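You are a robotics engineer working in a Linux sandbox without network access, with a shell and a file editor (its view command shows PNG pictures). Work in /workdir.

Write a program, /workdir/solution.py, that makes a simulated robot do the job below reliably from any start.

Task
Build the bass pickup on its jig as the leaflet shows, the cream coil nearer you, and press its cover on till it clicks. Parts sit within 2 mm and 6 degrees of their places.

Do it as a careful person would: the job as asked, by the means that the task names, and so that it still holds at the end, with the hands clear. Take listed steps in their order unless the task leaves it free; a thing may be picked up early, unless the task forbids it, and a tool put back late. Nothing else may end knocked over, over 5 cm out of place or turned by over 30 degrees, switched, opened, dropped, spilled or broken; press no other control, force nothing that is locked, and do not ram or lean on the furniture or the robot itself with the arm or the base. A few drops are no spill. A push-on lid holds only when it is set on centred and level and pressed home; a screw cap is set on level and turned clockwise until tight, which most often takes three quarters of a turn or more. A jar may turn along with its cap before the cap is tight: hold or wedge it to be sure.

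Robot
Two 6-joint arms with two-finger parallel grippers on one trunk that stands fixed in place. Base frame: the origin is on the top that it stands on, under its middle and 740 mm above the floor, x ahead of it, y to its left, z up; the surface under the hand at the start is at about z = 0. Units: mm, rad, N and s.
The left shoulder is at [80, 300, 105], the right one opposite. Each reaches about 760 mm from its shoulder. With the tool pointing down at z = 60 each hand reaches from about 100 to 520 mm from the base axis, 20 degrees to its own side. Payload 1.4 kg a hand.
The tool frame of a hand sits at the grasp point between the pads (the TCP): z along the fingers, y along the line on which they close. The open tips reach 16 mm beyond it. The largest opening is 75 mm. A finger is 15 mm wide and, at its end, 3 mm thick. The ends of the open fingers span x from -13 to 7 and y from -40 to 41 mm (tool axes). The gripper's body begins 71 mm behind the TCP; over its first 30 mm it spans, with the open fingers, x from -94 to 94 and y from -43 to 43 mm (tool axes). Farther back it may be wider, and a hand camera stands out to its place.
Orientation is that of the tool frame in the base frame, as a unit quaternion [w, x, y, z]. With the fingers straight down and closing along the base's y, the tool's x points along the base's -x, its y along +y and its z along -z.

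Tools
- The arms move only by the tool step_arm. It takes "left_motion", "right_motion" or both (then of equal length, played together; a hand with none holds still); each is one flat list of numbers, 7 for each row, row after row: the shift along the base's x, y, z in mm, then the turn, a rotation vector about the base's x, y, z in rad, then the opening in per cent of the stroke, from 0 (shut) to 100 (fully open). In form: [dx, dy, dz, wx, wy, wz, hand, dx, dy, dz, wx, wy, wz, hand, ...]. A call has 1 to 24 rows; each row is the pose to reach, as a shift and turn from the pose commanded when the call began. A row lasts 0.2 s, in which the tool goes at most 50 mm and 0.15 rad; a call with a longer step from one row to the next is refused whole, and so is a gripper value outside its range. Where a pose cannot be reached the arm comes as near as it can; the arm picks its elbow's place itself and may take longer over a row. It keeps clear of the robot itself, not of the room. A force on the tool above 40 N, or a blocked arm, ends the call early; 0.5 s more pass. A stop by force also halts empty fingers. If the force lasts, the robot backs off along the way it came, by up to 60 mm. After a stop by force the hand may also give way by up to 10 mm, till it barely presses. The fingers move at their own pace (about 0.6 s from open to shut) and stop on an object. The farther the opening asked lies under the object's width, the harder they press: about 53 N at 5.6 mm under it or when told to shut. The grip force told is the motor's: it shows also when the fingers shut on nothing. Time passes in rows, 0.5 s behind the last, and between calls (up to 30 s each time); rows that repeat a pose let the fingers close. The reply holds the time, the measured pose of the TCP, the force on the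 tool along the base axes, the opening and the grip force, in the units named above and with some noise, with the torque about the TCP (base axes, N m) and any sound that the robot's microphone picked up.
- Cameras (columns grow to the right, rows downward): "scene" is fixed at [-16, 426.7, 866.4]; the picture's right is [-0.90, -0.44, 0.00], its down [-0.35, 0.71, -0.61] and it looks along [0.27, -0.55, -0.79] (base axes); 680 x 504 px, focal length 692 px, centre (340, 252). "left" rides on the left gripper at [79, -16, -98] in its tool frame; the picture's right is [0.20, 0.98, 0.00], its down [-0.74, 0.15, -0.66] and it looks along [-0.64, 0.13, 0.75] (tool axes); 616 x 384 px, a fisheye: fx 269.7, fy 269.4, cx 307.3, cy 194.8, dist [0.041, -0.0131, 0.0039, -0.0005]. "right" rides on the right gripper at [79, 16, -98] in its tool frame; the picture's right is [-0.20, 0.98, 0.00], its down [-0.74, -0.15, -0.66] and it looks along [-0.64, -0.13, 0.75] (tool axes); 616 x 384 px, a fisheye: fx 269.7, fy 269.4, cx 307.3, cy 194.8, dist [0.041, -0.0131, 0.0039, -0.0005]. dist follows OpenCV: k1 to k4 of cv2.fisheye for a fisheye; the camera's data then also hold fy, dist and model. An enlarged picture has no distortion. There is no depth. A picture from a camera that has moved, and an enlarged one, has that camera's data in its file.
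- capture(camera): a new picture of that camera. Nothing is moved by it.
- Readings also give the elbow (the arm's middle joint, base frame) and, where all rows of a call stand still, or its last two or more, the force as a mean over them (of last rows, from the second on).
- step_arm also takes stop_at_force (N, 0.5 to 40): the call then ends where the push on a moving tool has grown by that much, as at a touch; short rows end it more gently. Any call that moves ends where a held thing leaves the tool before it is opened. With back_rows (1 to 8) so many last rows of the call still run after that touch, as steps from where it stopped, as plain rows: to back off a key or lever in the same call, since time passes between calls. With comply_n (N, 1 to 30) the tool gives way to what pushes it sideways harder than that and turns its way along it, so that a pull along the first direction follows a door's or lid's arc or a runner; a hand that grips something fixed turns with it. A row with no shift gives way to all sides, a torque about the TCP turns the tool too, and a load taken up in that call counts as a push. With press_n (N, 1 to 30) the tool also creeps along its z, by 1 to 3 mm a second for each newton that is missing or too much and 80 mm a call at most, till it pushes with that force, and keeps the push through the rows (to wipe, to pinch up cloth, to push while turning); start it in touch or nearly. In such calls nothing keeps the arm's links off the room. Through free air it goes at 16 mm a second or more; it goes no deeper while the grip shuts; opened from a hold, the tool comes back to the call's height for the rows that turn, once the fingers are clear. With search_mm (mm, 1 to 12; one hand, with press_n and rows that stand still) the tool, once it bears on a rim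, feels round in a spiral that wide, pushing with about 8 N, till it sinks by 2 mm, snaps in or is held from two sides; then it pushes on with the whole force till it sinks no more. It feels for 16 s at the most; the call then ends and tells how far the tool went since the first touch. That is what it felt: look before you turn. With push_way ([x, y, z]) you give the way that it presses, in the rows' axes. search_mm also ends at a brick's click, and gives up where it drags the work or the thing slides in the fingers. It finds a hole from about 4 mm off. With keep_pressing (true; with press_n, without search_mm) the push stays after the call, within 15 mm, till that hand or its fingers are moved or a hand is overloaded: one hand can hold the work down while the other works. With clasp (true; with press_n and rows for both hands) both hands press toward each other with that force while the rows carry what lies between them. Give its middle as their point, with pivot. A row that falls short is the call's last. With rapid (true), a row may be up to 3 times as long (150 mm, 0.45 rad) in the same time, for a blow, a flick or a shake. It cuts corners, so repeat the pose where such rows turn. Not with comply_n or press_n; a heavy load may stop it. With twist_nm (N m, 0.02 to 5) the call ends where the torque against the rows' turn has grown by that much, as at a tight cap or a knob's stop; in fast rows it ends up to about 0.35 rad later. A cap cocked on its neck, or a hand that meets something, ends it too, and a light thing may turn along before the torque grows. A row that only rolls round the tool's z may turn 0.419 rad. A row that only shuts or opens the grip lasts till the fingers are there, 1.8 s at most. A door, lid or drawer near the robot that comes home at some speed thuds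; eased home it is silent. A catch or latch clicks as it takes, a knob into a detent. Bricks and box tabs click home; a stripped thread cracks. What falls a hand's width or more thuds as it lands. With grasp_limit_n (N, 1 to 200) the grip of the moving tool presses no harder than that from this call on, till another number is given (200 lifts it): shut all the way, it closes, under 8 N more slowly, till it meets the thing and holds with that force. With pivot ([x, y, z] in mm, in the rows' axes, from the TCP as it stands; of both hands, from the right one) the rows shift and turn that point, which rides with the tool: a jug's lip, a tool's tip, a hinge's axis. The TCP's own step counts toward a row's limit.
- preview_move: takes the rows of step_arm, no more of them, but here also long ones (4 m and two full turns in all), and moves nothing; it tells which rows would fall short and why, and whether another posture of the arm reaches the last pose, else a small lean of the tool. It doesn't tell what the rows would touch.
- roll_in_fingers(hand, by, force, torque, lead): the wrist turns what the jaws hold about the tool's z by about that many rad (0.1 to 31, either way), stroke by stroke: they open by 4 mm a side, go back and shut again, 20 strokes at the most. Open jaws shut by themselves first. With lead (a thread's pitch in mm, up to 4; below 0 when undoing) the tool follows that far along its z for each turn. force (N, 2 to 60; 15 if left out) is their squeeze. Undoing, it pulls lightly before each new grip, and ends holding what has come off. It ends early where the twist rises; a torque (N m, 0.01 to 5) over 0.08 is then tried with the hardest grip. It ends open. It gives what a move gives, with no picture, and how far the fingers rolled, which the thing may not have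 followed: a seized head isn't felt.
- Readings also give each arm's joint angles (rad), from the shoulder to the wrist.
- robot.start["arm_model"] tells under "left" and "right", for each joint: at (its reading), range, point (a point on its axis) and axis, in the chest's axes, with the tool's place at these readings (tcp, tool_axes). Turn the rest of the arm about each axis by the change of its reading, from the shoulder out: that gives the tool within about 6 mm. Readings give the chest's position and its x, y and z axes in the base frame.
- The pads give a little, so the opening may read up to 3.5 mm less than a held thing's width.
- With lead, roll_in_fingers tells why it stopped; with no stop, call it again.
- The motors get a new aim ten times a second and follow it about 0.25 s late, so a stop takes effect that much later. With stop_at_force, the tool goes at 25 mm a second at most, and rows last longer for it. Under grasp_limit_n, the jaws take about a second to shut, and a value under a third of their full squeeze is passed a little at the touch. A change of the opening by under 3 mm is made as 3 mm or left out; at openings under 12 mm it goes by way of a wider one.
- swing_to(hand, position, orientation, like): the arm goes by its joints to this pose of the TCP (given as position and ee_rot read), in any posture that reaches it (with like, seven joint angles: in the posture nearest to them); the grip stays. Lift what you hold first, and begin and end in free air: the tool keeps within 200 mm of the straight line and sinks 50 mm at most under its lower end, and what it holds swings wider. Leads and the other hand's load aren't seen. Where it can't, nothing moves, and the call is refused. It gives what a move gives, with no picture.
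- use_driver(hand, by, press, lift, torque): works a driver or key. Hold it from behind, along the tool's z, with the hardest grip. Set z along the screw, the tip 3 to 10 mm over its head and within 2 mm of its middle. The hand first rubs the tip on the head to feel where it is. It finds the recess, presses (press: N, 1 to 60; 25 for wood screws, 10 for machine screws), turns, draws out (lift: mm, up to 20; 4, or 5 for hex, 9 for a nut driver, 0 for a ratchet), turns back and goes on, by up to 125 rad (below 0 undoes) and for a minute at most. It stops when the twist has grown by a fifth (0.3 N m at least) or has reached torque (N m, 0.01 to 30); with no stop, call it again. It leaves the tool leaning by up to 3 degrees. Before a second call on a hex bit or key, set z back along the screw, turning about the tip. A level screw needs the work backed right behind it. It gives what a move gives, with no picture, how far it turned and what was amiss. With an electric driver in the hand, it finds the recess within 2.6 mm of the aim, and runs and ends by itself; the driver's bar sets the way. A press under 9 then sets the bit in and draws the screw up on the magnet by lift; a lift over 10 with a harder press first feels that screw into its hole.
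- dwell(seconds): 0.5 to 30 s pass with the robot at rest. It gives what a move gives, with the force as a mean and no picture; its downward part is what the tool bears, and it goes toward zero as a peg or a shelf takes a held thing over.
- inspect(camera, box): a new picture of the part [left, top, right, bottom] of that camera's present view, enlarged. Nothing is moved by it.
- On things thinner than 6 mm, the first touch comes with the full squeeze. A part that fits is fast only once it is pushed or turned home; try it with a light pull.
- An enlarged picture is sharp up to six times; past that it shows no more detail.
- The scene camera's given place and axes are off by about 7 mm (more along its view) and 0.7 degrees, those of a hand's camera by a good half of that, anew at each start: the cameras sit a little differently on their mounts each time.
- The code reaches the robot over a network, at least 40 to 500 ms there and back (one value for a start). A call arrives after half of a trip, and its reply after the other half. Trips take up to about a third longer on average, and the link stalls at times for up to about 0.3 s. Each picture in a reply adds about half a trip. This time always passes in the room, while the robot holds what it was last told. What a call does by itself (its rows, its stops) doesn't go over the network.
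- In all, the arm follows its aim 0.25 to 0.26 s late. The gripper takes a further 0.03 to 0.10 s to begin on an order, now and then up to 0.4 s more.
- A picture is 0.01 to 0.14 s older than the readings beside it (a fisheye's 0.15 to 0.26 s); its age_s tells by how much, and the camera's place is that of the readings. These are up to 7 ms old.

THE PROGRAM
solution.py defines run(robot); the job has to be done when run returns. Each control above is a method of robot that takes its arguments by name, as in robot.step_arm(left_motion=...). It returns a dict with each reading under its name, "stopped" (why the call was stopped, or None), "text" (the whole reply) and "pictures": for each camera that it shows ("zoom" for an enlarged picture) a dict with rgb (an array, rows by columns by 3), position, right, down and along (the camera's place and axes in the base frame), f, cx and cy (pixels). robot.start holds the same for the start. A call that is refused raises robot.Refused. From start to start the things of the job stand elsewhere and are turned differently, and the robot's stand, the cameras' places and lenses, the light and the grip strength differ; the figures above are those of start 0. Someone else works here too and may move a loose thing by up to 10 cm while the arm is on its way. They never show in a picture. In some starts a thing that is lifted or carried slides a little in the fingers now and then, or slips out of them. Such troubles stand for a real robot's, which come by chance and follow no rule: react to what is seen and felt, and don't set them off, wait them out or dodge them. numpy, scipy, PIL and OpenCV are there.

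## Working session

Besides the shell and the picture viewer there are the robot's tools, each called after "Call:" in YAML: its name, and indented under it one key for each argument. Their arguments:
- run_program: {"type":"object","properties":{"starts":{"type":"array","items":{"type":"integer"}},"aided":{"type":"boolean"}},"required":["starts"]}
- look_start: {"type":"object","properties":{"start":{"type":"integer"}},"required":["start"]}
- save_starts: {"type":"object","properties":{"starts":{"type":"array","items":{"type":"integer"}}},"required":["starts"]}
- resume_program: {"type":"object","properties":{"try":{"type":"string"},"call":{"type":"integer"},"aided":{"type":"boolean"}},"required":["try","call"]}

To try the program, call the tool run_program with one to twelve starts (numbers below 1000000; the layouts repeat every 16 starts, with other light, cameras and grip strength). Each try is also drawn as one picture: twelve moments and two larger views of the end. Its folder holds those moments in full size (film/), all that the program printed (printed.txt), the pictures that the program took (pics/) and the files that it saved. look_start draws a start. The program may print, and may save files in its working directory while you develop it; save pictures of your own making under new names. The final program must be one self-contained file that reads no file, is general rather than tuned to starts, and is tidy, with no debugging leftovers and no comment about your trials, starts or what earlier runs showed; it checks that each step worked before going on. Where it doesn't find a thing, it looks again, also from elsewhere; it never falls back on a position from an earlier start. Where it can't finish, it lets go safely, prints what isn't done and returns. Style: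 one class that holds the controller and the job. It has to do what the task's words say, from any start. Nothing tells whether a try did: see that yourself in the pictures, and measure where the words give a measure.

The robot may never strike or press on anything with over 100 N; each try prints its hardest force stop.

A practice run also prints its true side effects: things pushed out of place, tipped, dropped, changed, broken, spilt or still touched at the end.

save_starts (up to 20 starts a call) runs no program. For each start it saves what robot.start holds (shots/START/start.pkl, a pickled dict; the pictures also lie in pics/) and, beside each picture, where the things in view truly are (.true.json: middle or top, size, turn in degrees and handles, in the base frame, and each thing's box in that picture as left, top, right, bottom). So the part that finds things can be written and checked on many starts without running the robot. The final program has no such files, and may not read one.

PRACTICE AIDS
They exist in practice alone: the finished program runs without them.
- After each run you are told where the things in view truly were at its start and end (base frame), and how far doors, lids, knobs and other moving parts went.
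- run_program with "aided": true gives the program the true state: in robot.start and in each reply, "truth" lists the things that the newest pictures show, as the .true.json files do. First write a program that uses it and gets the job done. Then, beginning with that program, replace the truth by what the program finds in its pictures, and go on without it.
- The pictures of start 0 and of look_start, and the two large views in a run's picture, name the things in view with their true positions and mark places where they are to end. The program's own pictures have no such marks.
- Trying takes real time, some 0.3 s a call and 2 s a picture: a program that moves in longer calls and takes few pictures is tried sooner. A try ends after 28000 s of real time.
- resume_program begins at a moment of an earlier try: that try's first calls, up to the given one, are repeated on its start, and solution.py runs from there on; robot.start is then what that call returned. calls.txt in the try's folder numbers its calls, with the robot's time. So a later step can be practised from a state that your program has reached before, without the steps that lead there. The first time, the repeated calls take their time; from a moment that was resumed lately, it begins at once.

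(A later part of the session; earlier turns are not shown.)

Call:
resume_program:
  try: "016_start81"
  call: 42

```text
start 81: the program ran to its end; ended at 250 s after 98 calls; force stops 0; side effects: none; picture: runs/017_start81/film.png
truly, at the start (base frame, mm): base plate middle [165.0, -193.0, 7.0], turned 61.0 degrees; bar magnet middle [374.0, -14.0, 18.0], turned -90.0 degrees; maple spacer middle [463.0, -132.0, 18.0], turned -90.0 degrees; maple spacer middle [429.0, -132.0, 18.0], turned -90.0 degrees; cream coil middle [294.0, -21.0, 7.0], turned -15.0 degrees; black coil middle [135.0, -39.0, 7.0], turned 60.0 degrees; pole piece middle [498.0, -358.0, 12.0], turned -159.0 degrees; pole piece middle [394.0, 81.0, 12.0], turned -177.0 degrees; pole piece middle [508.0, -114.0, 12.0], turned 28.0 degrees; pole piece middle [501.0, -215.0, 12.0], turned 53.0 degrees; pole piece middle [503.0, -183.0, 12.0], turned 107.0 degrees; pole piece middle [377.0, -354.0, 12.0], turned 8.0 degrees; pole piece middle [189.0, -58.0, 12.0], turned 77.0 degrees; pole piece middle [319.0, -273.0, 12.0], turned 10.0 degrees; pickup cover middle [190.0, -335.0, 11.0], turned -44.0 degrees; guitar polish bottle middle [399.0, -468.0, 45.0], turned -90.0 degrees
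truly, at the end (base frame, mm): base plate middle [165.0, -193.0, 7.0], turned 61.0 degrees; bar magnet middle [374.0, -14.0, 18.0], turned -90.0 degrees; maple spacer middle [463.0, -132.0, 18.0], turned -90.0 degrees; maple spacer middle [429.0, -132.0, 18.0], turned -90.0 degrees; cream coil middle [294.0, -21.0, 7.0], turned -15.0 degrees; black coil middle [135.0, -39.0, 7.0], turned 60.0 degrees; pole piece middle [394.0, 81.0, 12.0], turned -177.0 degrees; pole piece middle [508.0, -114.0, 12.0], turned 28.0 degrees; pole piece middle [501.0, -215.0, 12.0], turned 53.0 degrees; pole piece middle [503.0, -183.0, 12.0], turned 107.0 degrees; pole piece middle [377.0, -354.0, 12.0], turned 8.0 degrees; pole piece middle [189.0, -58.0, 12.0], turned 77.0 degrees; pole piece middle [319.0, -273.0, 12.0], turned 10.0 degrees; pickup cover middle [190.0, -335.0, 11.0], turned -44.0 degrees; pickup parts board middle [417.0, -132.0, 8.0], turned -90.0 degrees; short tone bar middle [279.0, 593.0, 7.0], turned 0.0 degrees
```

```bash
cd /workdir; grep -v "  fit" runs/017_start81/notes.txt
```

```text
2 !! None right hand out of reach, approached as far as the arm can: row 16 (row 16: joint 6 at its end (1 is at the shoulder); short by 3.0 mm and 0.087 rad)
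3 !! None right hand out of reach, approached as far as the arm can: row 1 (row 1: joint 6 at its end (1 is at the shoulder); short by 2.0 mm and 0.087 rad)
4 !! None right hand out of reach, approached as far as the arm can: row 1 (row 1: joint 6 at its end (1 is at the shoulder); short by 10.0 mm and 0.035 rad)
13 31.47/0.4 v32.49 touch 22.10/1.1 v22.93 12.01/1.0 sway -0.86/4.9 -0.86/4.5 8N -1.24/11.5 v-0.15 3N -0.76/1.4
14 !! None right hand out of reach, approached as far as the arm can: row 1 (row 1: joint 6 at its end (1 is at the shoulder); short by 7.0 mm and 0.07 rad)
15 !! None right hand out of reach, approached as far as the arm can: row 1 (row 1: joint 6 at its end (1 is at the shoulder); short by 10.0 mm and 0.052 rad)
24 -0.56/-1.4 v-0.07 touch -1.05/3.5 v-0.09 -1.05/3.0 sway -0.96/2.3 -0.95/2.4 8N -1.25/6.6 v-0.11 3N -0.85/4.8
25 !! None right hand out of reach, approached as far as the arm can: row 1 (row 1: joint 6 at its end (1 is at the shoulder); short by 7.0 mm and 0.052 rad)
26 !! None right hand out of reach, approached as far as the arm can: row 1 (row 1: joint 6 at its end (1 is at the shoulder); short by 8.0 mm and 0.052 rad)
32 0.75/-0.3 touch -1.13/4.5 -0.93/4.0 sway -1.13/5.8 -1.04/5.8 8N -1.34/11.1 3N -0.95/4.3
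33 !! None right hand out of reach, approached as far as the arm can: row 1 (row 1: joint 6 at its end (1 is at the shoulder); short by 8.0 mm and 0.052 rad)
34 !! None right hand out of reach, approached as far as the arm can: row 1 (row 1: joint 6 at its end (1 is at the shoulder); short by 7.0 mm and 0.052 rad)
40 -0.35/0.0 touch -1.04/5.6 -1.04/5.6 sway -1.05/5.8 -1.05/5.2 8N -1.25/9.6 3N -0.95/3.1
41 !! None right hand out of reach, approached as far as the arm can: row 1 (row 1: joint 6 at its end (1 is at the shoulder); short by 8.0 mm and 0.035 rad)
42 !! None right hand out of reach, approached as far as the arm can: row 1 (row 1: joint 6 at its end (1 is at the shoulder); short by 7.0 mm and 0.035 rad)
48 -0.55/-0.6 touch -1.06/5.6 -0.86/2.0 sway -0.96/2.0 -0.95/2.0 8N -1.14/9.1 3N -0.95/4.3
49 !! None right hand out of reach, approached as far as the arm can: row 1 (row 1: joint 6 at its end (1 is at the shoulder); short by 9.0 mm and 0.035 rad)
62 5.21/-1.1 v4.77 touch -0.17/4.5 v-0.26 -0.18/4.7 sway -0.26/6.3 -0.26/6.3 8N -0.36/7.2 v-0.26 3N -0.26/5.0
73 4.50/-0.3 v4.28 touch -0.37/5.1 v-0.25 -0.27/5.8 sway -0.27/6.9 -0.27/5.5 8N -0.37/7.9 v-0.24 3N -0.17/3.9
81 5.68/0.7 touch -0.10/6.4 0.01/2.6 sway -0.19/7.2 -0.10/7.2 8N -0.39/9.2 3N -0.10/4.5
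89 6.90/-0.6 touch 0.53/0.1 -0.27/4.2 sway -0.26/4.9 -0.27/4.2 8N -0.47/9.4 3N -0.47/7.2
97 6.21/0.8 touch -0.07/4.9 0.03/3.1 sway -0.08/7.2 -0.07/7.4 8N -0.17/6.9 3N -0.17/5.3
98 END t 249.90
```

```bash
cd /workdir; grep -E "^(1[7-9][0-9]|25[0-6]|28[0-7]) " runs/016_start86/notes.txt | grep -E "SEAT|held|aim|HEIGHT" | cut -c1-100;  python3 dev/show.py 016_86 -s400 -b130,70,490,430 191 193 196 253 256 284 287 016_83 154 157 185 188 190
```

```text
178 held 0.61 [-2.32 -0.01  0.01  0.01  0.02 -0.04]
182 held 0.65 [ 2.1   0.01  0.   -0.02 -0.01 -0.03]
182 aim [ 2.3  -3.74 36.62  0.45  0.56 -0.43] 3.97
184 held 0.65 [-2.08 -0.02 -0.    0.03 -0.01 -0.02]
184 aim [-1.    0.43  7.04 -0.15 -0.33  0.5 ] 1.05
186 held 0.62 [-0.01 -0.01 -0.    0.01  0.   -0.01]
186 aim [-0.4  -0.33  6.1  -0.14  0.22 -0.1 ] 0.43
189 held 0.91 [-0.01 -0.06  0.02  0.09  0.02  0.06]
192 HEIGHT 0.34 [-0.3 -0.6  4.4]
198 SEAT [-0.34  0.17  1.34  0.1  -0.02  0.36] 0.39 1.36 [0.31 0.37 0.46 0.37]
250 HEIGHT -0.90 [-0.8  0.4  3.2]
256 SEAT [ 0.56 -0.06  1.08  0.9  -1.58 -0.66] 0.61 2.06 [0.9  0.94 0.93 0.88]
281 HEIGHT 0.55 [0.9 1.2 4.9]
287 SEAT [-1.12  1.71  2.46 -1.4   1.27  0.13] 1.78 3.28 [0.87 0.81 0.86 0.9 ]
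```

View /workdir/v/s.png

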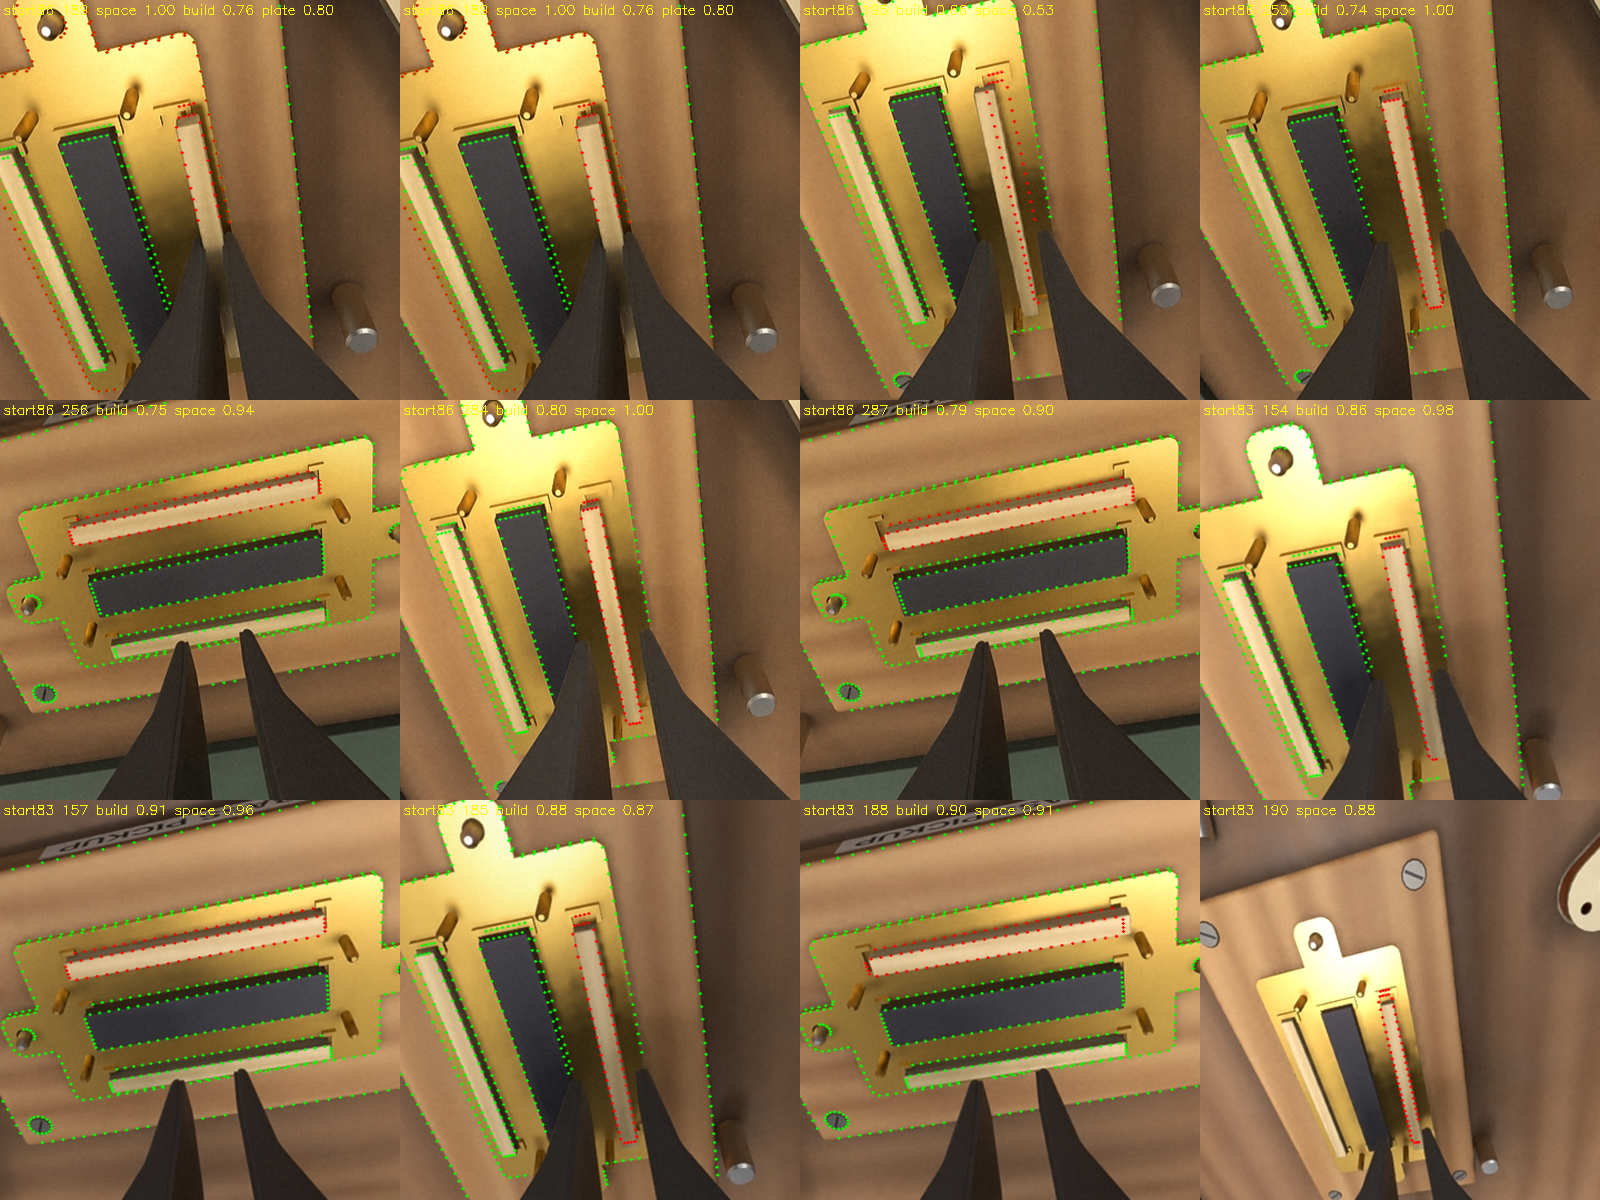

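```bash
cd /workdir; ls; wc -l dev/src/*.py; cat dev/src/a_head.py dev/src/b_model.py
```

```text
dev
pics
runs
shots
solution.py
start0
v
   92 dev/src/a_head.py
  228 dev/src/b_model.py
  211 dev/src/c_vision.py
  200 dev/src/d_arm.py
  148 dev/src/e_see.py
  183 dev/src/f_find.py
   82 dev/src/g_job.py
  275 dev/src/h_hand.py
   52 dev/src/z_dev.py
 1471 total
"""Builds the bass pickup on its jig with the right arm, guided by the hand camera.

Lengths are in mm and poses are 4 x 4 matrices. A part's frame lies in the middle of its
underside with x along it. The hand frame has the tool's axes and lies at the fingers' end.
"""
from functools import lru_cache
from itertools import product
from types import SimpleNamespace as Record

import cv2
import numpy as np
from scipy import fft
from scipy.optimize import least_squares
from scipy.spatial import ConvexHull
from scipy.spatial.transform import Rotation

cv2.setNumThreads(1)
norm = np.linalg.norm


# ---------------------------------------------------------------------------- geometry

def expm(vector):
    return cv2.Rodrigues(np.asarray(vector, float))[0]


def logm(R):
    sine = np.array([R[2, 1] - R[1, 2], R[0, 2] - R[2, 0], R[1, 0] - R[0, 1]]) / 2
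    angle = np.arctan2(norm(sine), (np.trace(R) - 1) / 2)
    if angle > 3.1:
        return cv2.Rodrigues(np.ascontiguousarray(R))[0].ravel()
    return sine / np.sinc(angle / np.pi)


def frame(R=np.eye(3), p=(0, 0, 0)):
    M = np.eye(4)
    M[:3, :3], M[:3, 3] = R, p
    return M


def shift(x=0.0, y=0.0, z=0.0):
    return frame(p=(x, y, z))


def turn(yaw=0.0, pitch=0.0, roll=0.0):
    """A rotation about z, the new y and the new x, in degrees."""
    a = np.radians([yaw, pitch, roll])
    return frame(expm([0, 0, a[0]]) @ expm([0, a[1], 0]) @ expm([a[2], 0, 0]))


def inv(M):
    return frame(M[:3, :3].T, -M[:3, :3].T @ M[:3, 3])


def apply(M, points):
    return np.asarray(points, float) @ M[:3, :3].T + M[:3, 3]


def nudge(M, d):
    """M moved by a shift and a rotation vector in its own axes."""
    return M @ frame(expm(d[3:]), d[:3])


def offset(A, B):
    """The nudge that takes A to B."""
    D = inv(A) @ B
    return np.r_[D[:3, 3], logm(D[:3, :3])]


def squared(axes):
    """The rotation nearest to three rounded axes."""
    U, _, V = np.linalg.svd(np.array(axes, float).T)
    return U @ V


def heading(M):
    return np.degrees(np.arctan2(M[1, 0], M[0, 0]))


def lean(M):
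    return np.degrees(np.arccos(np.clip(M[2, 2], -1, 1)))


def spread(xy, z, tilt, yaw):
    """Standard deviations of a pose from mm and degrees."""
    return np.r_[xy, xy, z, np.radians([tilt, tilt, yaw])]


def corners(x, y, low, high):
    return np.array(list(product((-x, x), (-y, y), (low, high))), float)


# ------------------------------------------------------------------------- edge models
# A row holds a point, the edge's direction, the normal of the wall at it, and its kind:
# a TOP edge shows from everywhere above, a FOOT edge only where its wall faces the camera.

TOP, FOOT = 0, 1
POLE_PLACES = (-28.5, -9.5, 9.5, 28.5)
ROW = 11.5
SHEET = 2.1
JIG = 18


def outline(points, normals, z, kind):
    zero = np.zeros(len(points))
    return np.c_[points, zero + z, -normals[:, 1], normals[:, 0], zero, normals, zero, zero + kind]


def ring(x, y, radius, z, count, kind=TOP):
    a = (np.arange(count) + 0.5) * 2 * np.pi / count
    normals = np.c_[np.cos(a), np.sin(a)]
    return outline(normals * radius + [x, y], normals, z, kind)


def line(a, b, z, count, kind=TOP):
    along = np.subtract(b, a)
    points = a + np.outer((np.arange(count) + 0.5) / count, along)
    return outline(points, np.tile([along[1], -along[0]], (count, 1)) / norm(along), z, kind)


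def rounded(x, y, radius, z, counts, kind=TOP):
    """A rectangle with round corners; counts are for a long side, a short side and a corner."""
    arcs = ring(0, 0, radius, z, 4 * counts[2], kind) if counts[2] else np.zeros((0, 10))
    arcs[:, :2] += np.sign(arcs[:, :2]) * [x - radius, y - radius]
    rows = [arcs]
    for s in (1, -1):
        rows.append(line((s * (radius - x), -s * y), (s * (x - radius), -s * y), z, counts[0], kind))
        if counts[1]:
            rows.append(line((s * x, s * (radius - y)), (s * x, s * (y - radius)), z, counts[1], kind))
    return np.vstack(rows)


def strut(a, b, count):
    """An edge of any direction."""
    along = np.subtract(b, a)
    points = a + np.outer(np.linspace(0.1, 0.9, count), along)
    return np.c_[points, np.tile(along / norm(along), (count, 1)), np.zeros((count, 4))]


def carried(M, edges):
    R = M[:3, :3].T
    return np.c_[apply(M, edges[:, :3]), edges[:, 3:6] @ R, edges[:, 6:9] @ R, edges[:, 9]]


def jig_edges():
    screws = [ring(x, y, 3.97, JIG + 0.9, 16) for x in (-66, 66) for y in (-36, 36)]
    return np.vstack([rounded(74.75, 44.75, 4, JIG, (36, 22, 0))] + screws)


def plate_edges():
    rows = [rounded(49, 27.1, 3, SHEET, (30, 0, 2)), rounded(62, 7, 4, SHEET, (1, 0, 3))[:12]]
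    for s in (1, -1):
        for a, b, count in (((49, -24), (49, -7.5), 6), ((49, 7.5), (49, 24), 6), ((49.5, -7), (58, -7), 4),
                            ((58, 7), (49.5, 7), 4), ((62, -3), (62, 3), 3)):
            rows.append(line(s * np.array(a), s * np.array(b), SHEET, count))
    top = np.vstack(rows)
    foot = top.copy()
    foot[:, 2], foot[:, 9] = 0, FOOT
    return np.vstack([top, foot, ring(-56, 0, 2.4, SHEET, 14), ring(56, 0, 2.4, SHEET, 14)])


def coil_edges():
    rims = [rounded(44.15, 11.05, 11.05, z, (24, 0, 6), kind) for z, kind in ((13, TOP), (11.5, FOOT), (0, FOOT))]
    return np.vstack(rims + [ring(x, 0, 4.95, 13, 20) for x in POLE_PLACES]
                     + [ring(x, 0, 1.7, 13, 12) for x in (-39.15, 39.15)])


def cover_edges():
    rims = [rounded(48, 26, 4, z, (30, 16, 3), kind) for z, kind in ((22, TOP), (0, FOOT))]
    return np.vstack(rims + [ring(x, y, 5.62, 22, 16) for x in POLE_PLACES for y in (-ROW, ROW)])


def bar_edges(half_width):
    ends = round(half_width) + 2
    return np.vstack([rounded(34, half_width, 0.4, z, (24, ends, 0), kind) for z, kind in ((6, TOP), (0, FOOT))])


def pole_edges(eye):
    """A pole as it shows from this point of its own frame. Its mirroring shaft counts for little."""
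    bearing = np.arctan2(eye[1], eye[0])
    half = np.arccos(min(4.75 / max(norm(eye[:2]), 1e-6), 1))
    sides = [4.75 * np.array([np.cos(a), np.sin(a)]) for a in (bearing - half, bearing + half)]
    faint, clear = [strut(np.r_[side, 0], np.r_[side, 24], 12) for side in sides], []
    for face, rim, in_view in ((24, 23.35, eye[2] > 24), (0, 0.65, eye[2] < 0)):
        near = ring(0, 0, 4.75, rim, 24)
        (clear if in_view else faint).append(near[near[:, 6:8] @ eye[:2] > 0])
        if in_view:
            clear.append(ring(0, 0, 4.1, face, 24))
    faint = np.vstack(faint)
    faint[:, 6:9], faint[:, 9] = eye / norm(eye), FOOT
    return np.vstack([faint] + clear)


def finger_edges(gap):
    """The fingers' edges that the hand camera sees, in the hand frame."""
    inner, outer, knee, root, rear, heel, back = np.array([
        (5.43, -0.03, -1.96), (5.67, 2.77, -0.84), (5.93, 7.65, -29.06), (6.3, 26.72, -75.12),
        (-5.18, 0.08, -1.64), (-17.75, 0.09, -15.49), (-34.17, 1.2, -33.59)])
    fingers = []
    for side, least_gap in ((-1, 10), (1, 70)):
        rows = [strut(outer, knee, 16), strut(knee, knee + 0.75 * (root - knee), 14),
                strut(0.8 * inner + 0.2 * outer, 0.2 * inner + 0.8 * outer, 2)]
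        if gap > least_gap:
            rows += [strut(inner, rear, 6), strut(rear, heel, 8), strut(heel, back, 12)]
        rows = np.vstack(rows)
        rows[:, 1] += gap / 2
        rows[:, [1, 4]] *= side
        fingers.append(rows)
    return np.vstack(fingers)


# ------------------------------------------------------------------------------ solids
# A block is an upright box with rounded sides: its middle, its half sizes and the radius.

def block(x, y, top, radius=0.0, at=(0, 0)):
    return [*at, top / 2, x, y, top / 2, radius]


BARS = ("magnet", "spacer")


def new_thing(kind, pose):
    return Record(kind=kind, pose=pose, built=False, rating=0, grasp=None)


def distances(thing, points):
    """How far each point lies outside a thing; negative inside."""
    blocks = np.array(KINDS[thing.kind].blocks)
    over = np.abs(apply(inv(thing.pose), points)[..., None, :] - blocks[:, :3]) - blocks[:, 3:6]
    flat = over[..., :2] + blocks[:, 6:]
    flat = norm(np.maximum(flat, 0), axis=-1) + np.minimum(flat.max(-1), 0) - blocks[:, 6]
    return np.maximum(flat, over[..., 2]).min(-1)


def hidden_by(thing, eye, points):
    """Which points a thing hides from the eye, or nearly so."""
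    rays = (eye - points) / norm(eye - points, axis=1, keepdims=True)
    samples = points[:, None] + rays[:, None] * np.arange(2, 80, 2.5)[:, None]
    return (distances(thing, samples + [0, 0, 0.6]) < 0.6).any(1)


# The height, the span in x and the thickness of a finger, from its end upward.
FINGER = np.array([(0, -5.5, 5.8, 2.8), (-29, -30, 6, 7.7), (-56, -60, 6.3, 19), (-70, -97, 7, 27), (-82, -97, 8, 28)])


def hand_bodies(gap):
    """Convex pieces of the hand that may show in its camera."""
    bodies = [np.array(list(product((-92, 9), (-45, 45), (-75, -100))), float)]
    for side in (-1, 1):
        cuts = [[(x, side * (gap / 2 + y), z) for x in (rear, front) for y in (0, thick)]
                for z, rear, front, thick in FINGER]
        bodies += [np.array(a + b) for a, b in zip(cuts, cuts[1:])]
    return bodies


@lru_cache
def hand_cloud(gap):
    """Points on the fingers, the gripper's body, the camera and the wrist."""
    points = []
    for z in np.r_[0:-12:-3, -12:-45:-6, -45:-71:-12.5]:
        rear, front, thick = (np.interp(-z, -FINGER[:, 0], FINGER[:, k]) for k in (1, 2, 3))
        xs = np.linspace(rear, front, int((front - rear) / (4 - z / 8)) + 2)
        points += [(x, side * (gap / 2 + y), z) for x in xs for y in (0, thick) for side in (-1, 1)]
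    points += product(np.linspace(-97, 8, 6), np.linspace(-44, 44, 5), (-78, -117))
    points += product((70, 86, 102), (0, 16, 32), (-101, -133))
    points += product((-80, -44, -8), (-36, 36), (-170, -230))
    return np.array(points)


# ------------------------------------------------------------------------------- parts
# top: the level of its upper face. grip: the level that the fingers' end goes down to.
# lead: how far above its seat it meets what guides it. drop: from how high it may be let go.
# leeway: how far off its middle it may be taken. level: where its top is looked for.
# tint: bounds of its brightness, green to red, blue to green and purple to green, against the jig's wood.

DARK = ((0.12, 1.1, 1.22, 0.98), (0.95, 1.5, 1.75, 2))


def patch(xs, ys, z):
    return np.array(list(product(xs, ys, [z])), float)


def bar(half_width, count, tint):
    return Record(edges=bar_edges(half_width), blocks=[block(34, half_width, 6)], count=count, width=2 * half_width,
                  top=6, grip=1.8, lead=2, drop=0.4, caught=0.7, leeway=12, squeeze=35, level=21, tint=tint,
                  face=patch(range(-28, 29, 4), [0], 6))


def coil(grip, tint):
    return Record(edges=coil_edges(), blocks=[block(44.1, 11, 13, 11)], count=1, width=22,
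                  top=13, grip=grip, lead=6, drop=4.2, caught=4.9, leeway=12, squeeze=35, level=13, tint=tint,
                  face=patch(range(-36, 37, 6), (-8, 8), 13))


KINDS = {
    "plate": Record(edges=plate_edges(), count=1, width=54,
                    blocks=[block(49, 27, SHEET, 3), block(62, 7, SHEET, 4)]
                    + [block(1.5, 1.5, SHEET + 12, 1.5, at) for at in product((-39.2, 39.2), (-ROW, ROW))],
                    top=SHEET, grip=-0.5, lead=6, drop=2.5, caught=3, leeway=8, squeeze=45, level=8,
                    tint=((0.35, 0.88, 0.3, 0), (2.5, 1.35, 1, 2)), face=patch(range(-40, 41, 8), range(-20, 21, 8), SHEET)),
    "cover": Record(edges=cover_edges(), blocks=[block(48, 26, 22, 4)], count=1, width=52,
                    top=22, grip=9, lead=21, drop=6, caught=8, leeway=12, squeeze=25, level=22, tint=DARK,
                    face=patch(range(-40, 41, 8), (-21, 0, 21), 22)),
    "black coil": coil(5, DARK),
    "cream coil": coil(10, ((0.9, 1.08, 1.02, 0), (2.3, 1.42, 1.6, 2))),
    "magnet": bar(6, 1, DARK),
    "spacer": bar(2.5, 2, ((0.7, 1.05, 0.95, 0), (2, 1.35, 1.27, 2))),
    "pole": Record(blocks=[block(4.75, 4.75, 24, 4.75)], count=8, width=9.5,
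                   top=24, grip=16, lead=19, drop=13, caught=15, leeway=1, squeeze=30),
    "jig": Record(edges=jig_edges(), face=patch(range(-70, 71, 5), (-42, -38, 38, 42), JIG),
                  blocks=[block(75, 45, JIG, 4)] + [block(2, 2, JIG + 6, 2, (x, 0)) for x in (-56, 56)]),
    "mat": Record(edges=rounded(190, 62, 2, 8, (60, 24, 0)),
                  blocks=[block(190, 62, 8), block(62, 39, 15, 0, (128, 15))]
                  + [block(4, 21, 15, 0, (x, 34)) for x in (-148, -88)]),
    "bench": Record(blocks=[block(2000, 2000, 50)]),
    "trunk": Record(blocks=[block(55, 55, 45, 55), block(45, 45, 110, 30), block(30, 30, 900, 30)]),
    "shoulder": Record(blocks=[block(45, 45, 130, 30), block(36, 98, 6)]),
}
```

```bash
cd /workdir; cat dev/src/c_vision.py dev/src/d_arm.py
```

```text
# ------------------------------------------------------------------------------ vision

def make_view(picture):
    """A picture made ready for measuring; its camera is where the robot reads it."""
    camera = frame(squared([picture["right"], picture["down"], picture["along"]]), picture["position"])
    return Record(rgb=cv2.GaussianBlur(picture["rgb"].astype(np.float32), (0, 0), 0.6), f=picture["f"],
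                  centre=np.array([picture["cx"], picture["cy"]]) - 0.5, camera=camera,
                  mask=np.zeros(picture["rgb"].shape[:2], np.uint8))


def project(view, points):
    """Pixels of points that are given in the camera's frame."""
    return view.f * points[..., :2] / np.maximum(points[..., 2:], 1) + view.centre


def pixels(view, points):
    return project(view, apply(inv(view.camera), points))


def on_plane(view, pixel, z):
    ray = np.r_[(pixel - view.centre) / view.f, 1] @ view.camera[:3, :3].T
    return view.camera[:3, 3] + ray * (z - view.camera[2, 3]) / min(ray[2], -0.05)


def masked(view, bodies, margin=3):
    """The view's mask with the outlines of these convex bodies added."""
    mask = view.mask.copy()
    for body in bodies:
        hull = cv2.convexHull(np.rint(np.clip(pixels(view, body), -3000, 3000)).astype(np.int32))
        cv2.fillConvexPoly(mask, hull, 1)
        cv2.polylines(mask, [hull], True, 1, 2 * margin)
    return mask


def in_sight(mask, u):
    size = np.array(mask.shape[::-1])
    cell = np.clip(np.rint(u), 0, size - 1).astype(int)
    return ((u > 3) & (u < size - 4)).all(-1) & (mask[cell[..., 1], cell[..., 0]] == 0)


def visible_edges(view, pose, edges, mask):
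    """The model's points that the camera sees: rows, camera coordinates, pixels, image normals."""
    seen = inv(view.camera) @ pose
    X = apply(seen, edges[:, :3])
    u = project(view, X)
    along = project(view, X + 0.05 * edges[:, 3:6] @ seen[:3, :3].T) - u
    along /= norm(along, axis=1, keepdims=True) + 1e-12
    eye = inv(seen)[:3, 3] - edges[:, :3]
    facing = (eye * edges[:, 6:9]).sum(1) / norm(eye, axis=1)
    ok = in_sight(mask, u) & ((edges[:, 9] == TOP) | (facing > 0.15))
    return edges[ok], X[ok], u[ok], np.c_[along[:, 1], -along[:, 0]][ok]


def nearest_edges(view, u, normals, reach):
    """How far along its normal each pixel lies from the likeliest edge, and a weight for it."""
    steps = np.arange(-np.ceil(2.5 * reach + 2), np.ceil(2.5 * reach + 2) + 0.01, 0.5)
    along = np.c_[-normals[:, 1], normals[:, 0]]
    profile = 0
    for side in (-1.5, 0, 1.5):
        xy = (u[:, None] + side * along[:, None] + steps[None, :, None] * normals[:, None]).astype(np.float32)
        profile = profile + cv2.remap(view.rgb, xy[..., 0], xy[..., 1], cv2.INTER_CUBIC,
                                      borderMode=cv2.BORDER_REPLICATE) / 3
    slope = norm(profile[:, 2:] - profile[:, :-2], axis=2)
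    contrast = slope[:, 1:-1] * 8 / np.sqrt(np.maximum(profile[:, 2:-2].mean(2), 0) + 6)
    peak = (slope[:, 1:-1] >= slope[:, :-2]) & (slope[:, 1:-1] > slope[:, 2:]) & (contrast > 2)
    steps = steps[2:-2]
    score = peak * np.sqrt(np.minimum(contrast, 25)) * np.exp(-0.5 * (steps / (1.3 * reach)) ** 2)
    best, rows = score.argmax(1), np.arange(len(u))
    a, b, c = (slope[rows, best + k] for k in range(3))
    gap = steps[best] + 0.25 * np.clip((a - c) / np.minimum(a - 2 * b + c, -1e-6), -1, 1)
    return gap, peak[rows, best] * contrast[rows, best] / (contrast[rows, best] + 4)


def fit_edges(view, pose, edges, sigma, mask=None, reach=4, mean=None):
    """Moves a model onto the picture's edges, held near `mean` by the deviations `sigma`.

    The result tells the pose, the share of the visible model that lies on edges, the number of
    visible points, and the information that the picture gave about the pose.
    """
    mask = view.mask if mask is None else mask
    mean = pose if mean is None else mean
    prior = np.diag(1 / sigma ** 2)
    for scale in [s for s in (12, 9, 6, 4, 3, 2, 1.5, 1, 1, 0.8) if s <= reach]:
        model, X, u, normals = visible_edges(view, pose, edges, mask)
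        if len(u) < 8:
            return Record(pose=pose, share=0.0, count=0, information=prior * 0)
        gap, weight = nearest_edges(view, u, normals, scale)
        pull = np.c_[normals, -(normals * X[:, :2]).sum(1) / X[:, 2]] * view.f / X[:, 2:]
        pull = pull @ view.camera[:3, :3].T @ pose[:3, :3]
        J = np.c_[pull, np.cross(model[:, :3], pull)]
        home, step = offset(pose, mean), np.zeros(6)
        for _ in range(4):
            w = weight / (1 + ((gap - J @ step) / (0.6 * scale)) ** 2) ** 2 / scale ** 2
            information = (J.T * w) @ J
            step = np.linalg.solve(information + prior, (J.T * w) @ gap + prior @ home)
        pose = nudge(pose, step)
    share = np.average((weight > 0) & (np.abs(gap - J @ step) < 1), weights=1 - 0.75 * model[:, 9])
    return Record(pose=pose, share=share, count=len(u), information=information)


def directions(rgb, blur):
    """Edge directions as complex numbers of twice the normal's angle; strong edges reach 1."""
    tone = np.sqrt(rgb + 6) * 16
    detail = cv2.GaussianBlur(tone, (0, 0), 0.7) - 0.9 * cv2.GaussianBlur(tone, (0, 0), 2.5)
    slope = (cv2.Sobel(detail, -1, 1, 0) + 1j * cv2.Sobel(detail, -1, 0, 1)) / 8
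    field = (slope ** 2).sum(2)
    field /= np.abs(field) + 4
    return cv2.GaussianBlur(field.real.copy(), (0, 0), blur) + 1j * cv2.GaussianBlur(field.imag.copy(), (0, 0), blur)


def slide_onto(view, pose, edges, mask, radius, scales=(1,)):
    """The pose, moved across the line of sight by up to `radius` pixels, that best meets edges."""
    field = directions(view.rgb, 1.5) * (mask == 0)
    grid = np.arange(-radius, radius + 1, 2)
    moves = np.array(list(product(grid, grid)))
    eye, options = view.camera[:3, 3], []
    for scale in scales:
        near = frame(pose[:3, :3], eye + (pose[:3, 3] - eye) / scale)
        _, _, u, normals = visible_edges(view, near, edges, mask)
        if len(u) < 8:
            continue
        cells = np.clip(np.rint(u).astype(int) + moves[:, None], 0, np.array(mask.shape[::-1]) - 1)
        score = (field[cells[..., 1], cells[..., 0]] @ (normals[:, 0] - 1j * normals[:, 1]) ** 2).real / len(u)
        depth = apply(inv(view.camera), near[:3, 3])[2]
        options.append((score.max(), shift(*view.camera[:3, :2] @ moves[score.argmax()] * depth / view.f) @ near))
    return max(options, key=lambda option: option[0])[1] if options else pose


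def plan_view(view, z, size=480):
    """The view as a map of the level z at 1 mm a pixel: its corner, its tones, where it is valid."""
    ahead = on_plane(view, view.centre - [0, 0.2 * view.f], z)
    corner = np.r_[ahead[:2] - size / 2, z]
    grid = np.stack(np.meshgrid(np.arange(size), np.arange(size), [0]), -1)[:, :, 0] + corner
    u = pixels(view, grid).astype(np.float32)
    density = view.f / norm(ahead - view.camera[:3, 3])
    rgb = cv2.GaussianBlur(view.rgb, (0, 0), 0.4 * density) if density > 1.6 else view.rgb
    plan = cv2.remap(rgb, u[..., 0], u[..., 1], cv2.INTER_LINEAR, borderMode=cv2.BORDER_REPLICATE)
    return corner, plan, in_sight(view.mask, u)


def match_outline(view, edges, z, count, scales, likely=lambda rgb: 1):
    """The best level poses, with their scores, of a part whose top edges lie near the level z.

    `likely` tells from the colours where its middle can be.
    """
    top = edges[edges[:, 9] == TOP]
    corner, plan, valid = plan_view(view, z)
    spectrum = fft.fft2(directions(plan, 1.6) * valid)
    best, choice = np.zeros(valid.shape), np.zeros(valid.shape, int)
    trials = list(product(range(0, 180, 5), scales))
    for k, (yaw, scale) in enumerate(trials):
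        spin = np.exp(1j * np.radians(yaw))
        points = (top[:, 0] + 1j * top[:, 1]) * spin * scale
        stencil = np.zeros(valid.shape, np.complex64)
        np.add.at(stencil, (np.rint(points.imag).astype(int), np.rint(points.real).astype(int)),
                  ((top[:, 6] + 1j * top[:, 7]) * spin) ** 2 / len(top))
        score = fft.ifft2(spectrum * fft.fft2(stencil).conj()).real
        choice[score > best] = k
        best = np.maximum(best, score)
    best *= likely(plan)
    found, eye = [], view.camera[:3, 3]
    for _ in range(count):
        row, column = np.unravel_index(best.argmax(), best.shape)
        yaw, scale = trials[choice[row, column]]
        middle = eye + (corner + [column, row, 0] - eye) / scale
        found.append((best[row, column], shift(*middle) @ turn(yaw) @ shift(z=-np.median(top[:, 2]))))
        cv2.circle(best, (int(column), int(row)), 14, 0, -1)
    return found


def weight_of(information, floor):
    """A matrix that whitens a pose's misfit, which is never trusted beyond the deviations `floor`."""
    variance = np.linalg.inv(information + np.eye(6) * 1e-3) + np.diag(floor ** 2)
    return np.linalg.cholesky(np.linalg.inv(variance)).T


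def colour_at(view, points):
    """The middle colour of the points that are in sight."""
    u = pixels(view, points)
    cells = np.rint(u[in_sight(view.mask, u)]).astype(int)
    return np.median(view.rgb[cells[:, 1], cells[:, 0]], axis=0) + 1 if len(cells) else np.full(3, np.nan)


def overhead(views, grid, feature):
    """A feature of the colours at a grid of points, from the views that look down on them most steeply."""
    total, weight = np.zeros(grid.shape[:2]), np.full(grid.shape[:2], 1e-3)
    for view in views:
        X = apply(inv(view.camera), grid)
        u = project(view, X).astype(np.float32)
        seen = cv2.GaussianBlur(cv2.erode(in_sight(view.mask, u).astype(np.float32), np.ones((9, 9))), (0, 0), 2)
        w = seen * ((view.camera[2, 3] - grid[..., 2]) / norm(X, axis=2)) ** 5
        total += w * cv2.remap(feature(view.rgb), u[..., 0], u[..., 1], cv2.INTER_LINEAR)
        weight += w
    return (total / weight).astype(np.float32), np.minimum(10 * weight, 1)


def stands_out(image, yaw, half):
    """How much brighter than all its sides a pole's end, or a stripe of this half length, is at each pixel."""
    x, y = np.meshgrid(np.arange(-22, 23), np.arange(-22, 23))
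    along, across = x * np.cos(yaw) + y * np.sin(yaw), y * np.cos(yaw) - x * np.sin(yaw)
    beyond = np.abs(along) - half
    gap = np.hypot(np.maximum(beyond, 0), across)

    def mean(region):
        return cv2.filter2D(image, -1, (region / region.sum()).astype(np.float32))

    ends = beyond > np.abs(across)
    sides = (ends & (along > 0), ends & (along < 0), ~ends & (across >= 0), ~ends & (across <= 0))
    around = np.array([mean(side & (gap > 6.5) & (gap < 9.5)) for side in sides])
    inside = np.minimum(mean((gap < 3.2) & (along >= 0)), mean((gap < 3.2) & (along <= 0)))
    return inside - (around.max(0) + around.mean(0)) / 2


# ---------------------------------------------------------------------------- the robot

DOWN = np.diag([-1.0, 1, -1, 1])
TIP = shift(z=16)
JOINTS = [0, 1, 3, 4, 5, 6]
WIDE, CLOSE, FINGERS = [130, 0, 486, 300], [170, 45, 446, 300], [180, 80, 436, 330]
CRUISE = 56

# A fading shake of the joints that frees them from their friction and play.
SHAKE = np.outer([1, -0.8, 0.6, -0.45, 0.3, -0.2, 0.1, 0], [6, -6, 6, -10, 10, 12]) / 1000

# Radius and bearing from the shoulder, yaw and outward tilt of the tool, and its height.
SURVEY = ((290, -20, -75, 10, 170), (410, 0, 0, 10, 135), (425, 22, -45, 12, 125), (440, 42, -75, 10, 135),
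          (370, 40, -75, 10, 170), (370, 62, -75, 0, 120), (400, 60, 75, 10, 150), (210, 30, 0, 0, 150),
          (170, 50, 45, 0, 135), (170, 85, -75, 10, 150), (210, -10, 0, 0, 150))


class PickupBuilder:
    """Moves the right arm, keeps a map of the bench and builds the pickup."""

    class Setback(Exception):
        """A step went wrong in a way that may allow another attempt."""

    def __init__(self, robot):
        self.robot = robot
        self.reading = robot.start
        model = robot.start["arm_model"]["right"]
        chest = np.array(robot.start["chest position"])
        self.zero, self.limits = np.array(model["at"])[JOINTS], np.array(model["range"])[JOINTS]
        self.pivots = np.array(model["point"])[JOINTS] + chest
        self.axes = np.array([axis / norm(axis) for axis in np.array(model["axis"])[JOINTS]])
        self.rest = frame(squared(model["tool_axes"]), model["tcp"] + chest) @ TIP
        self.shoulder = shift(*self.pivots[0, :2])
        self.errors = np.zeros(6)
        self.opening = 75.0
        self.held = None
        self.jig = None
        self.views = []
        self.wood = None
        self.tried = []
        self.borders = None
        self.things = [new_thing("bench", shift(z=-50)), new_thing("trunk", np.eye(4)),
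                       new_thing("shoulder", self.shoulder)]
        self.ground = [self.shoulder[:2, 3]]
        self.take_in(robot.start)
        self.mount = inv(self.hand) @ make_view(robot.start["pictures"]["right"]).camera

    # ------------------------------------------------------------------ kinematics

    def chain(self, q):
        """The hand's pose, and the points and directions of the joints' axes."""
        M, pivots, axes = np.eye(4), [], []
        for pivot, axis, angle in zip(self.pivots, self.axes, q - self.zero):
            pivots.append(apply(M, pivot))
            axes.append(M[:3, :3] @ axis)
            R = expm(axis * angle)
            M = M @ frame(R, pivot - R @ pivot)
        return M @ self.rest, np.array(pivots), np.array(axes)

    def pose_at(self, q):
        return self.chain(q)[0]

    def solve(self, pose, q=None):
        """The joints that bring the hand to a pose, or nearest to it."""
        if q is None:
            out = pose[:2, 3] - self.shoulder[:2, 3]
            bearing = np.arctan2(out[1], out[0])
            yaw = (np.arctan2(-pose[0, 1], pose[1, 1]) - bearing + np.pi) % (2 * np.pi) - np.pi
            q = self.zero + np.r_[bearing * self.axes[0, 2], 0, 0, 0, 0, yaw * self.axes[5, 2]]
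        for _ in range(25):
            M, pivots, axes = self.chain(q)
            miss = np.r_[pose[:3, 3] - M[:3, 3], 200 * logm(pose[:3, :3] @ M[:3, :3].T)]
            if np.abs(miss).max() < 0.002:
                break
            J = np.vstack([np.cross(axes, M[:3, 3] - pivots).T, 200 * axes.T])
            step = np.linalg.solve(J.T @ J + np.eye(6), J.T @ miss)
            q = q + step * min(1, 0.4 / np.abs(step).max())
        return q

    def within_reach(self, pose, margin=0.05):
        q = self.solve(pose)
        M, pivots, _ = self.chain(q)
        slack = norm(np.diff(pivots[1:4], axis=0), axis=1).sum() - norm(pivots[3] - pivots[1])
        room = np.ptp(self.limits, axis=1) / 2 - np.abs(q - self.errors - self.limits.mean(1))
        return norm(offset(M, pose)) < 0.01 and slack > 160 * margin and room.min() > margin and room[5] > 0.12

    # ---------------------------------------------------------------------- motion

    def take_in(self, reply):
        """Works out from a reply where the joints and the hand are."""
        self.reading = reply
        w, *xyz = reply["right_ee_rot"]
        read = frame(Rotation.from_quat([*xyz, w]).as_matrix(), reply["right_position"]) @ TIP
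        self.q = self.solve(read, np.array(reply["right_joint angles"])[JOINTS])
        self.hand = self.pose_at(self.q + self.errors)
        self.gap = reply["right_opening"]
        if self.held:
            self.held.pose = self.hand @ self.held.grasp

    def play(self, poses, **options):
        """Runs through poses as the arm reads them; tells whether nothing stopped it."""
        start = self.pose_at(self.q) @ inv(TIP)
        poses = [pose @ inv(TIP) for pose in poses]
        for k in range(0, len(poses), 24):
            rows = [np.r_[pose[:3, 3] - start[:3, 3], logm(pose[:3, :3] @ start[:3, :3].T), self.opening / 0.75]
                    for pose in poses[k:k + 24]]
            self.take_in(self.robot.step_arm(right_motion=np.concatenate(rows).tolist(), **options))
            self.odd(options)  #D
            if self.reading["stopped"] or "out of reach" in self.reading["text"]:
                return False
            start = poses[min(k + 24, len(poses)) - 1]
        return True

    def as_read(self, pose):
        return self.solve(pose) - self.errors

    def glide(self, pose, pace=25, shake=False, **options):
        """Moves the hand along a straight line, `pace` mm to a row."""
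        q = self.as_read(pose)
        start = self.pose_at(self.q)
        way = offset(start, self.pose_at(q))
        count = int(max(norm(way[:3]) / pace, norm(way[3:]) / 0.1)) + 1
        poses = [nudge(start, way * k / count) for k in range(1, count + 1)]
        if shake:
            poses += [self.pose_at(q + row) for row in SHAKE]
        return self.play(poses + poses[-1:], **options)

    def bear_down(self, force, moves=(np.eye(4),) * 8):
        """Pushes down while the hand runs through these moves in its own frame."""
        start = self.hand
        self.play([self.pose_at(self.as_read(start @ move)) for move in moves], press_n=force, push_way=[0, 0, -1])

    def swing(self, *stations):
        """Moves through joint readings, all joints together."""
        poses = []
        for a, b in zip((self.q,) + stations, stations):
            fine = [self.pose_at(q) for q in np.linspace(a, b, 13)]
            ways = [offset(A, B) for A, B in zip(fine, fine[1:])]
            count = int(12 * max(max(norm(way[:3]) / 38, norm(way[3:]) / 0.13) for way in ways)) + 1
            poses += [self.pose_at(q) for q in np.linspace(a, b, count + 1)[1:]]
        return self.play(poses + poses[-1:])

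    def rise(self):
        """Lifts the hand, and what it holds, above everything on the bench."""
        missing = CRUISE - apply(self.hand, self.cloud())[:, 2].min()
        if missing > 4:
            heights = [h for h in np.linspace(missing, 0, 6)[:-1] if self.within_reach(shift(z=h) @ self.hand, 0.015)]
            self.glide(shift(z=max(heights, default=missing / 5)) @ self.hand, 14)

    def travel(self, pose):
        """Goes to a pose in free air by the order of joints that keeps clearest of things."""
        self.rise()
        goal = self.as_read(pose)
        cloud = self.cloud()[::3]
        groups = np.array([0, 1, 1, 1, 1, 2])
        ways = []
        for first in list(product((False, True), repeat=3))[:-1]:
            via = np.where(np.array(first)[groups], goal, self.q)
            path = np.vstack([np.linspace(self.q, via, 8), np.linspace(via, goal, 8)])
            points = np.array([apply(self.pose_at(q + self.errors), cloud) for q in path])
            room = self.clearance(points, self.held).min(1)
            ways.append((np.maximum(15 - room, 0).max() + 4 * any(first), (via, goal) if any(first) else (goal,)))
        if not self.swing(*min(ways, key=lambda way: way[0])[1]):
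            self.check_grip()
            self.swing(goal)
        self.check_grip()
        if norm(self.hand[:3, 3] - pose[:3, 3]) > 35:
            raise self.Setback("the hand did not get where it was sent")

    def set_opening(self, width, **options):
        self.opening = float(np.clip(width, 0, 75))
        self.play([self.pose_at(self.q)] * 2, **options)

    def park_left_arm(self):
        way = np.r_[np.subtract([280, 430, 150], self.reading["left_position"]), 0, 0, 0.5]
        rows = [np.r_[way * k / 6, 100] for k in range(1, 7)]
        self.take_in(self.robot.step_arm(left_motion=np.concatenate(rows).tolist()))

    # --------------------------------------------------------------------- the map

    def cloud(self):
        """Points of the hand and of what it holds."""
        points = hand_cloud(self.gap)
        if self.held:
            x, y, z = KINDS[self.held.kind].blocks[0][3:6]
            points = np.vstack([np.repeat(apply(self.held.grasp, corners(x, y, 0, 2 * z)), 3, axis=0), points])
        return points

    def clearance(self, points, but=None):
        """How far each point lies from the nearest thing other than `but`."""
        return np.min([distances(thing, points) for thing in self.things if thing is not but], axis=0)

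    def parts(self, kind, built=False):
        return [thing for thing in self.things if thing.kind == kind and thing.built == built]

    def forget(self, part):
        self.things = [thing for thing in self.things if thing is not part]
```

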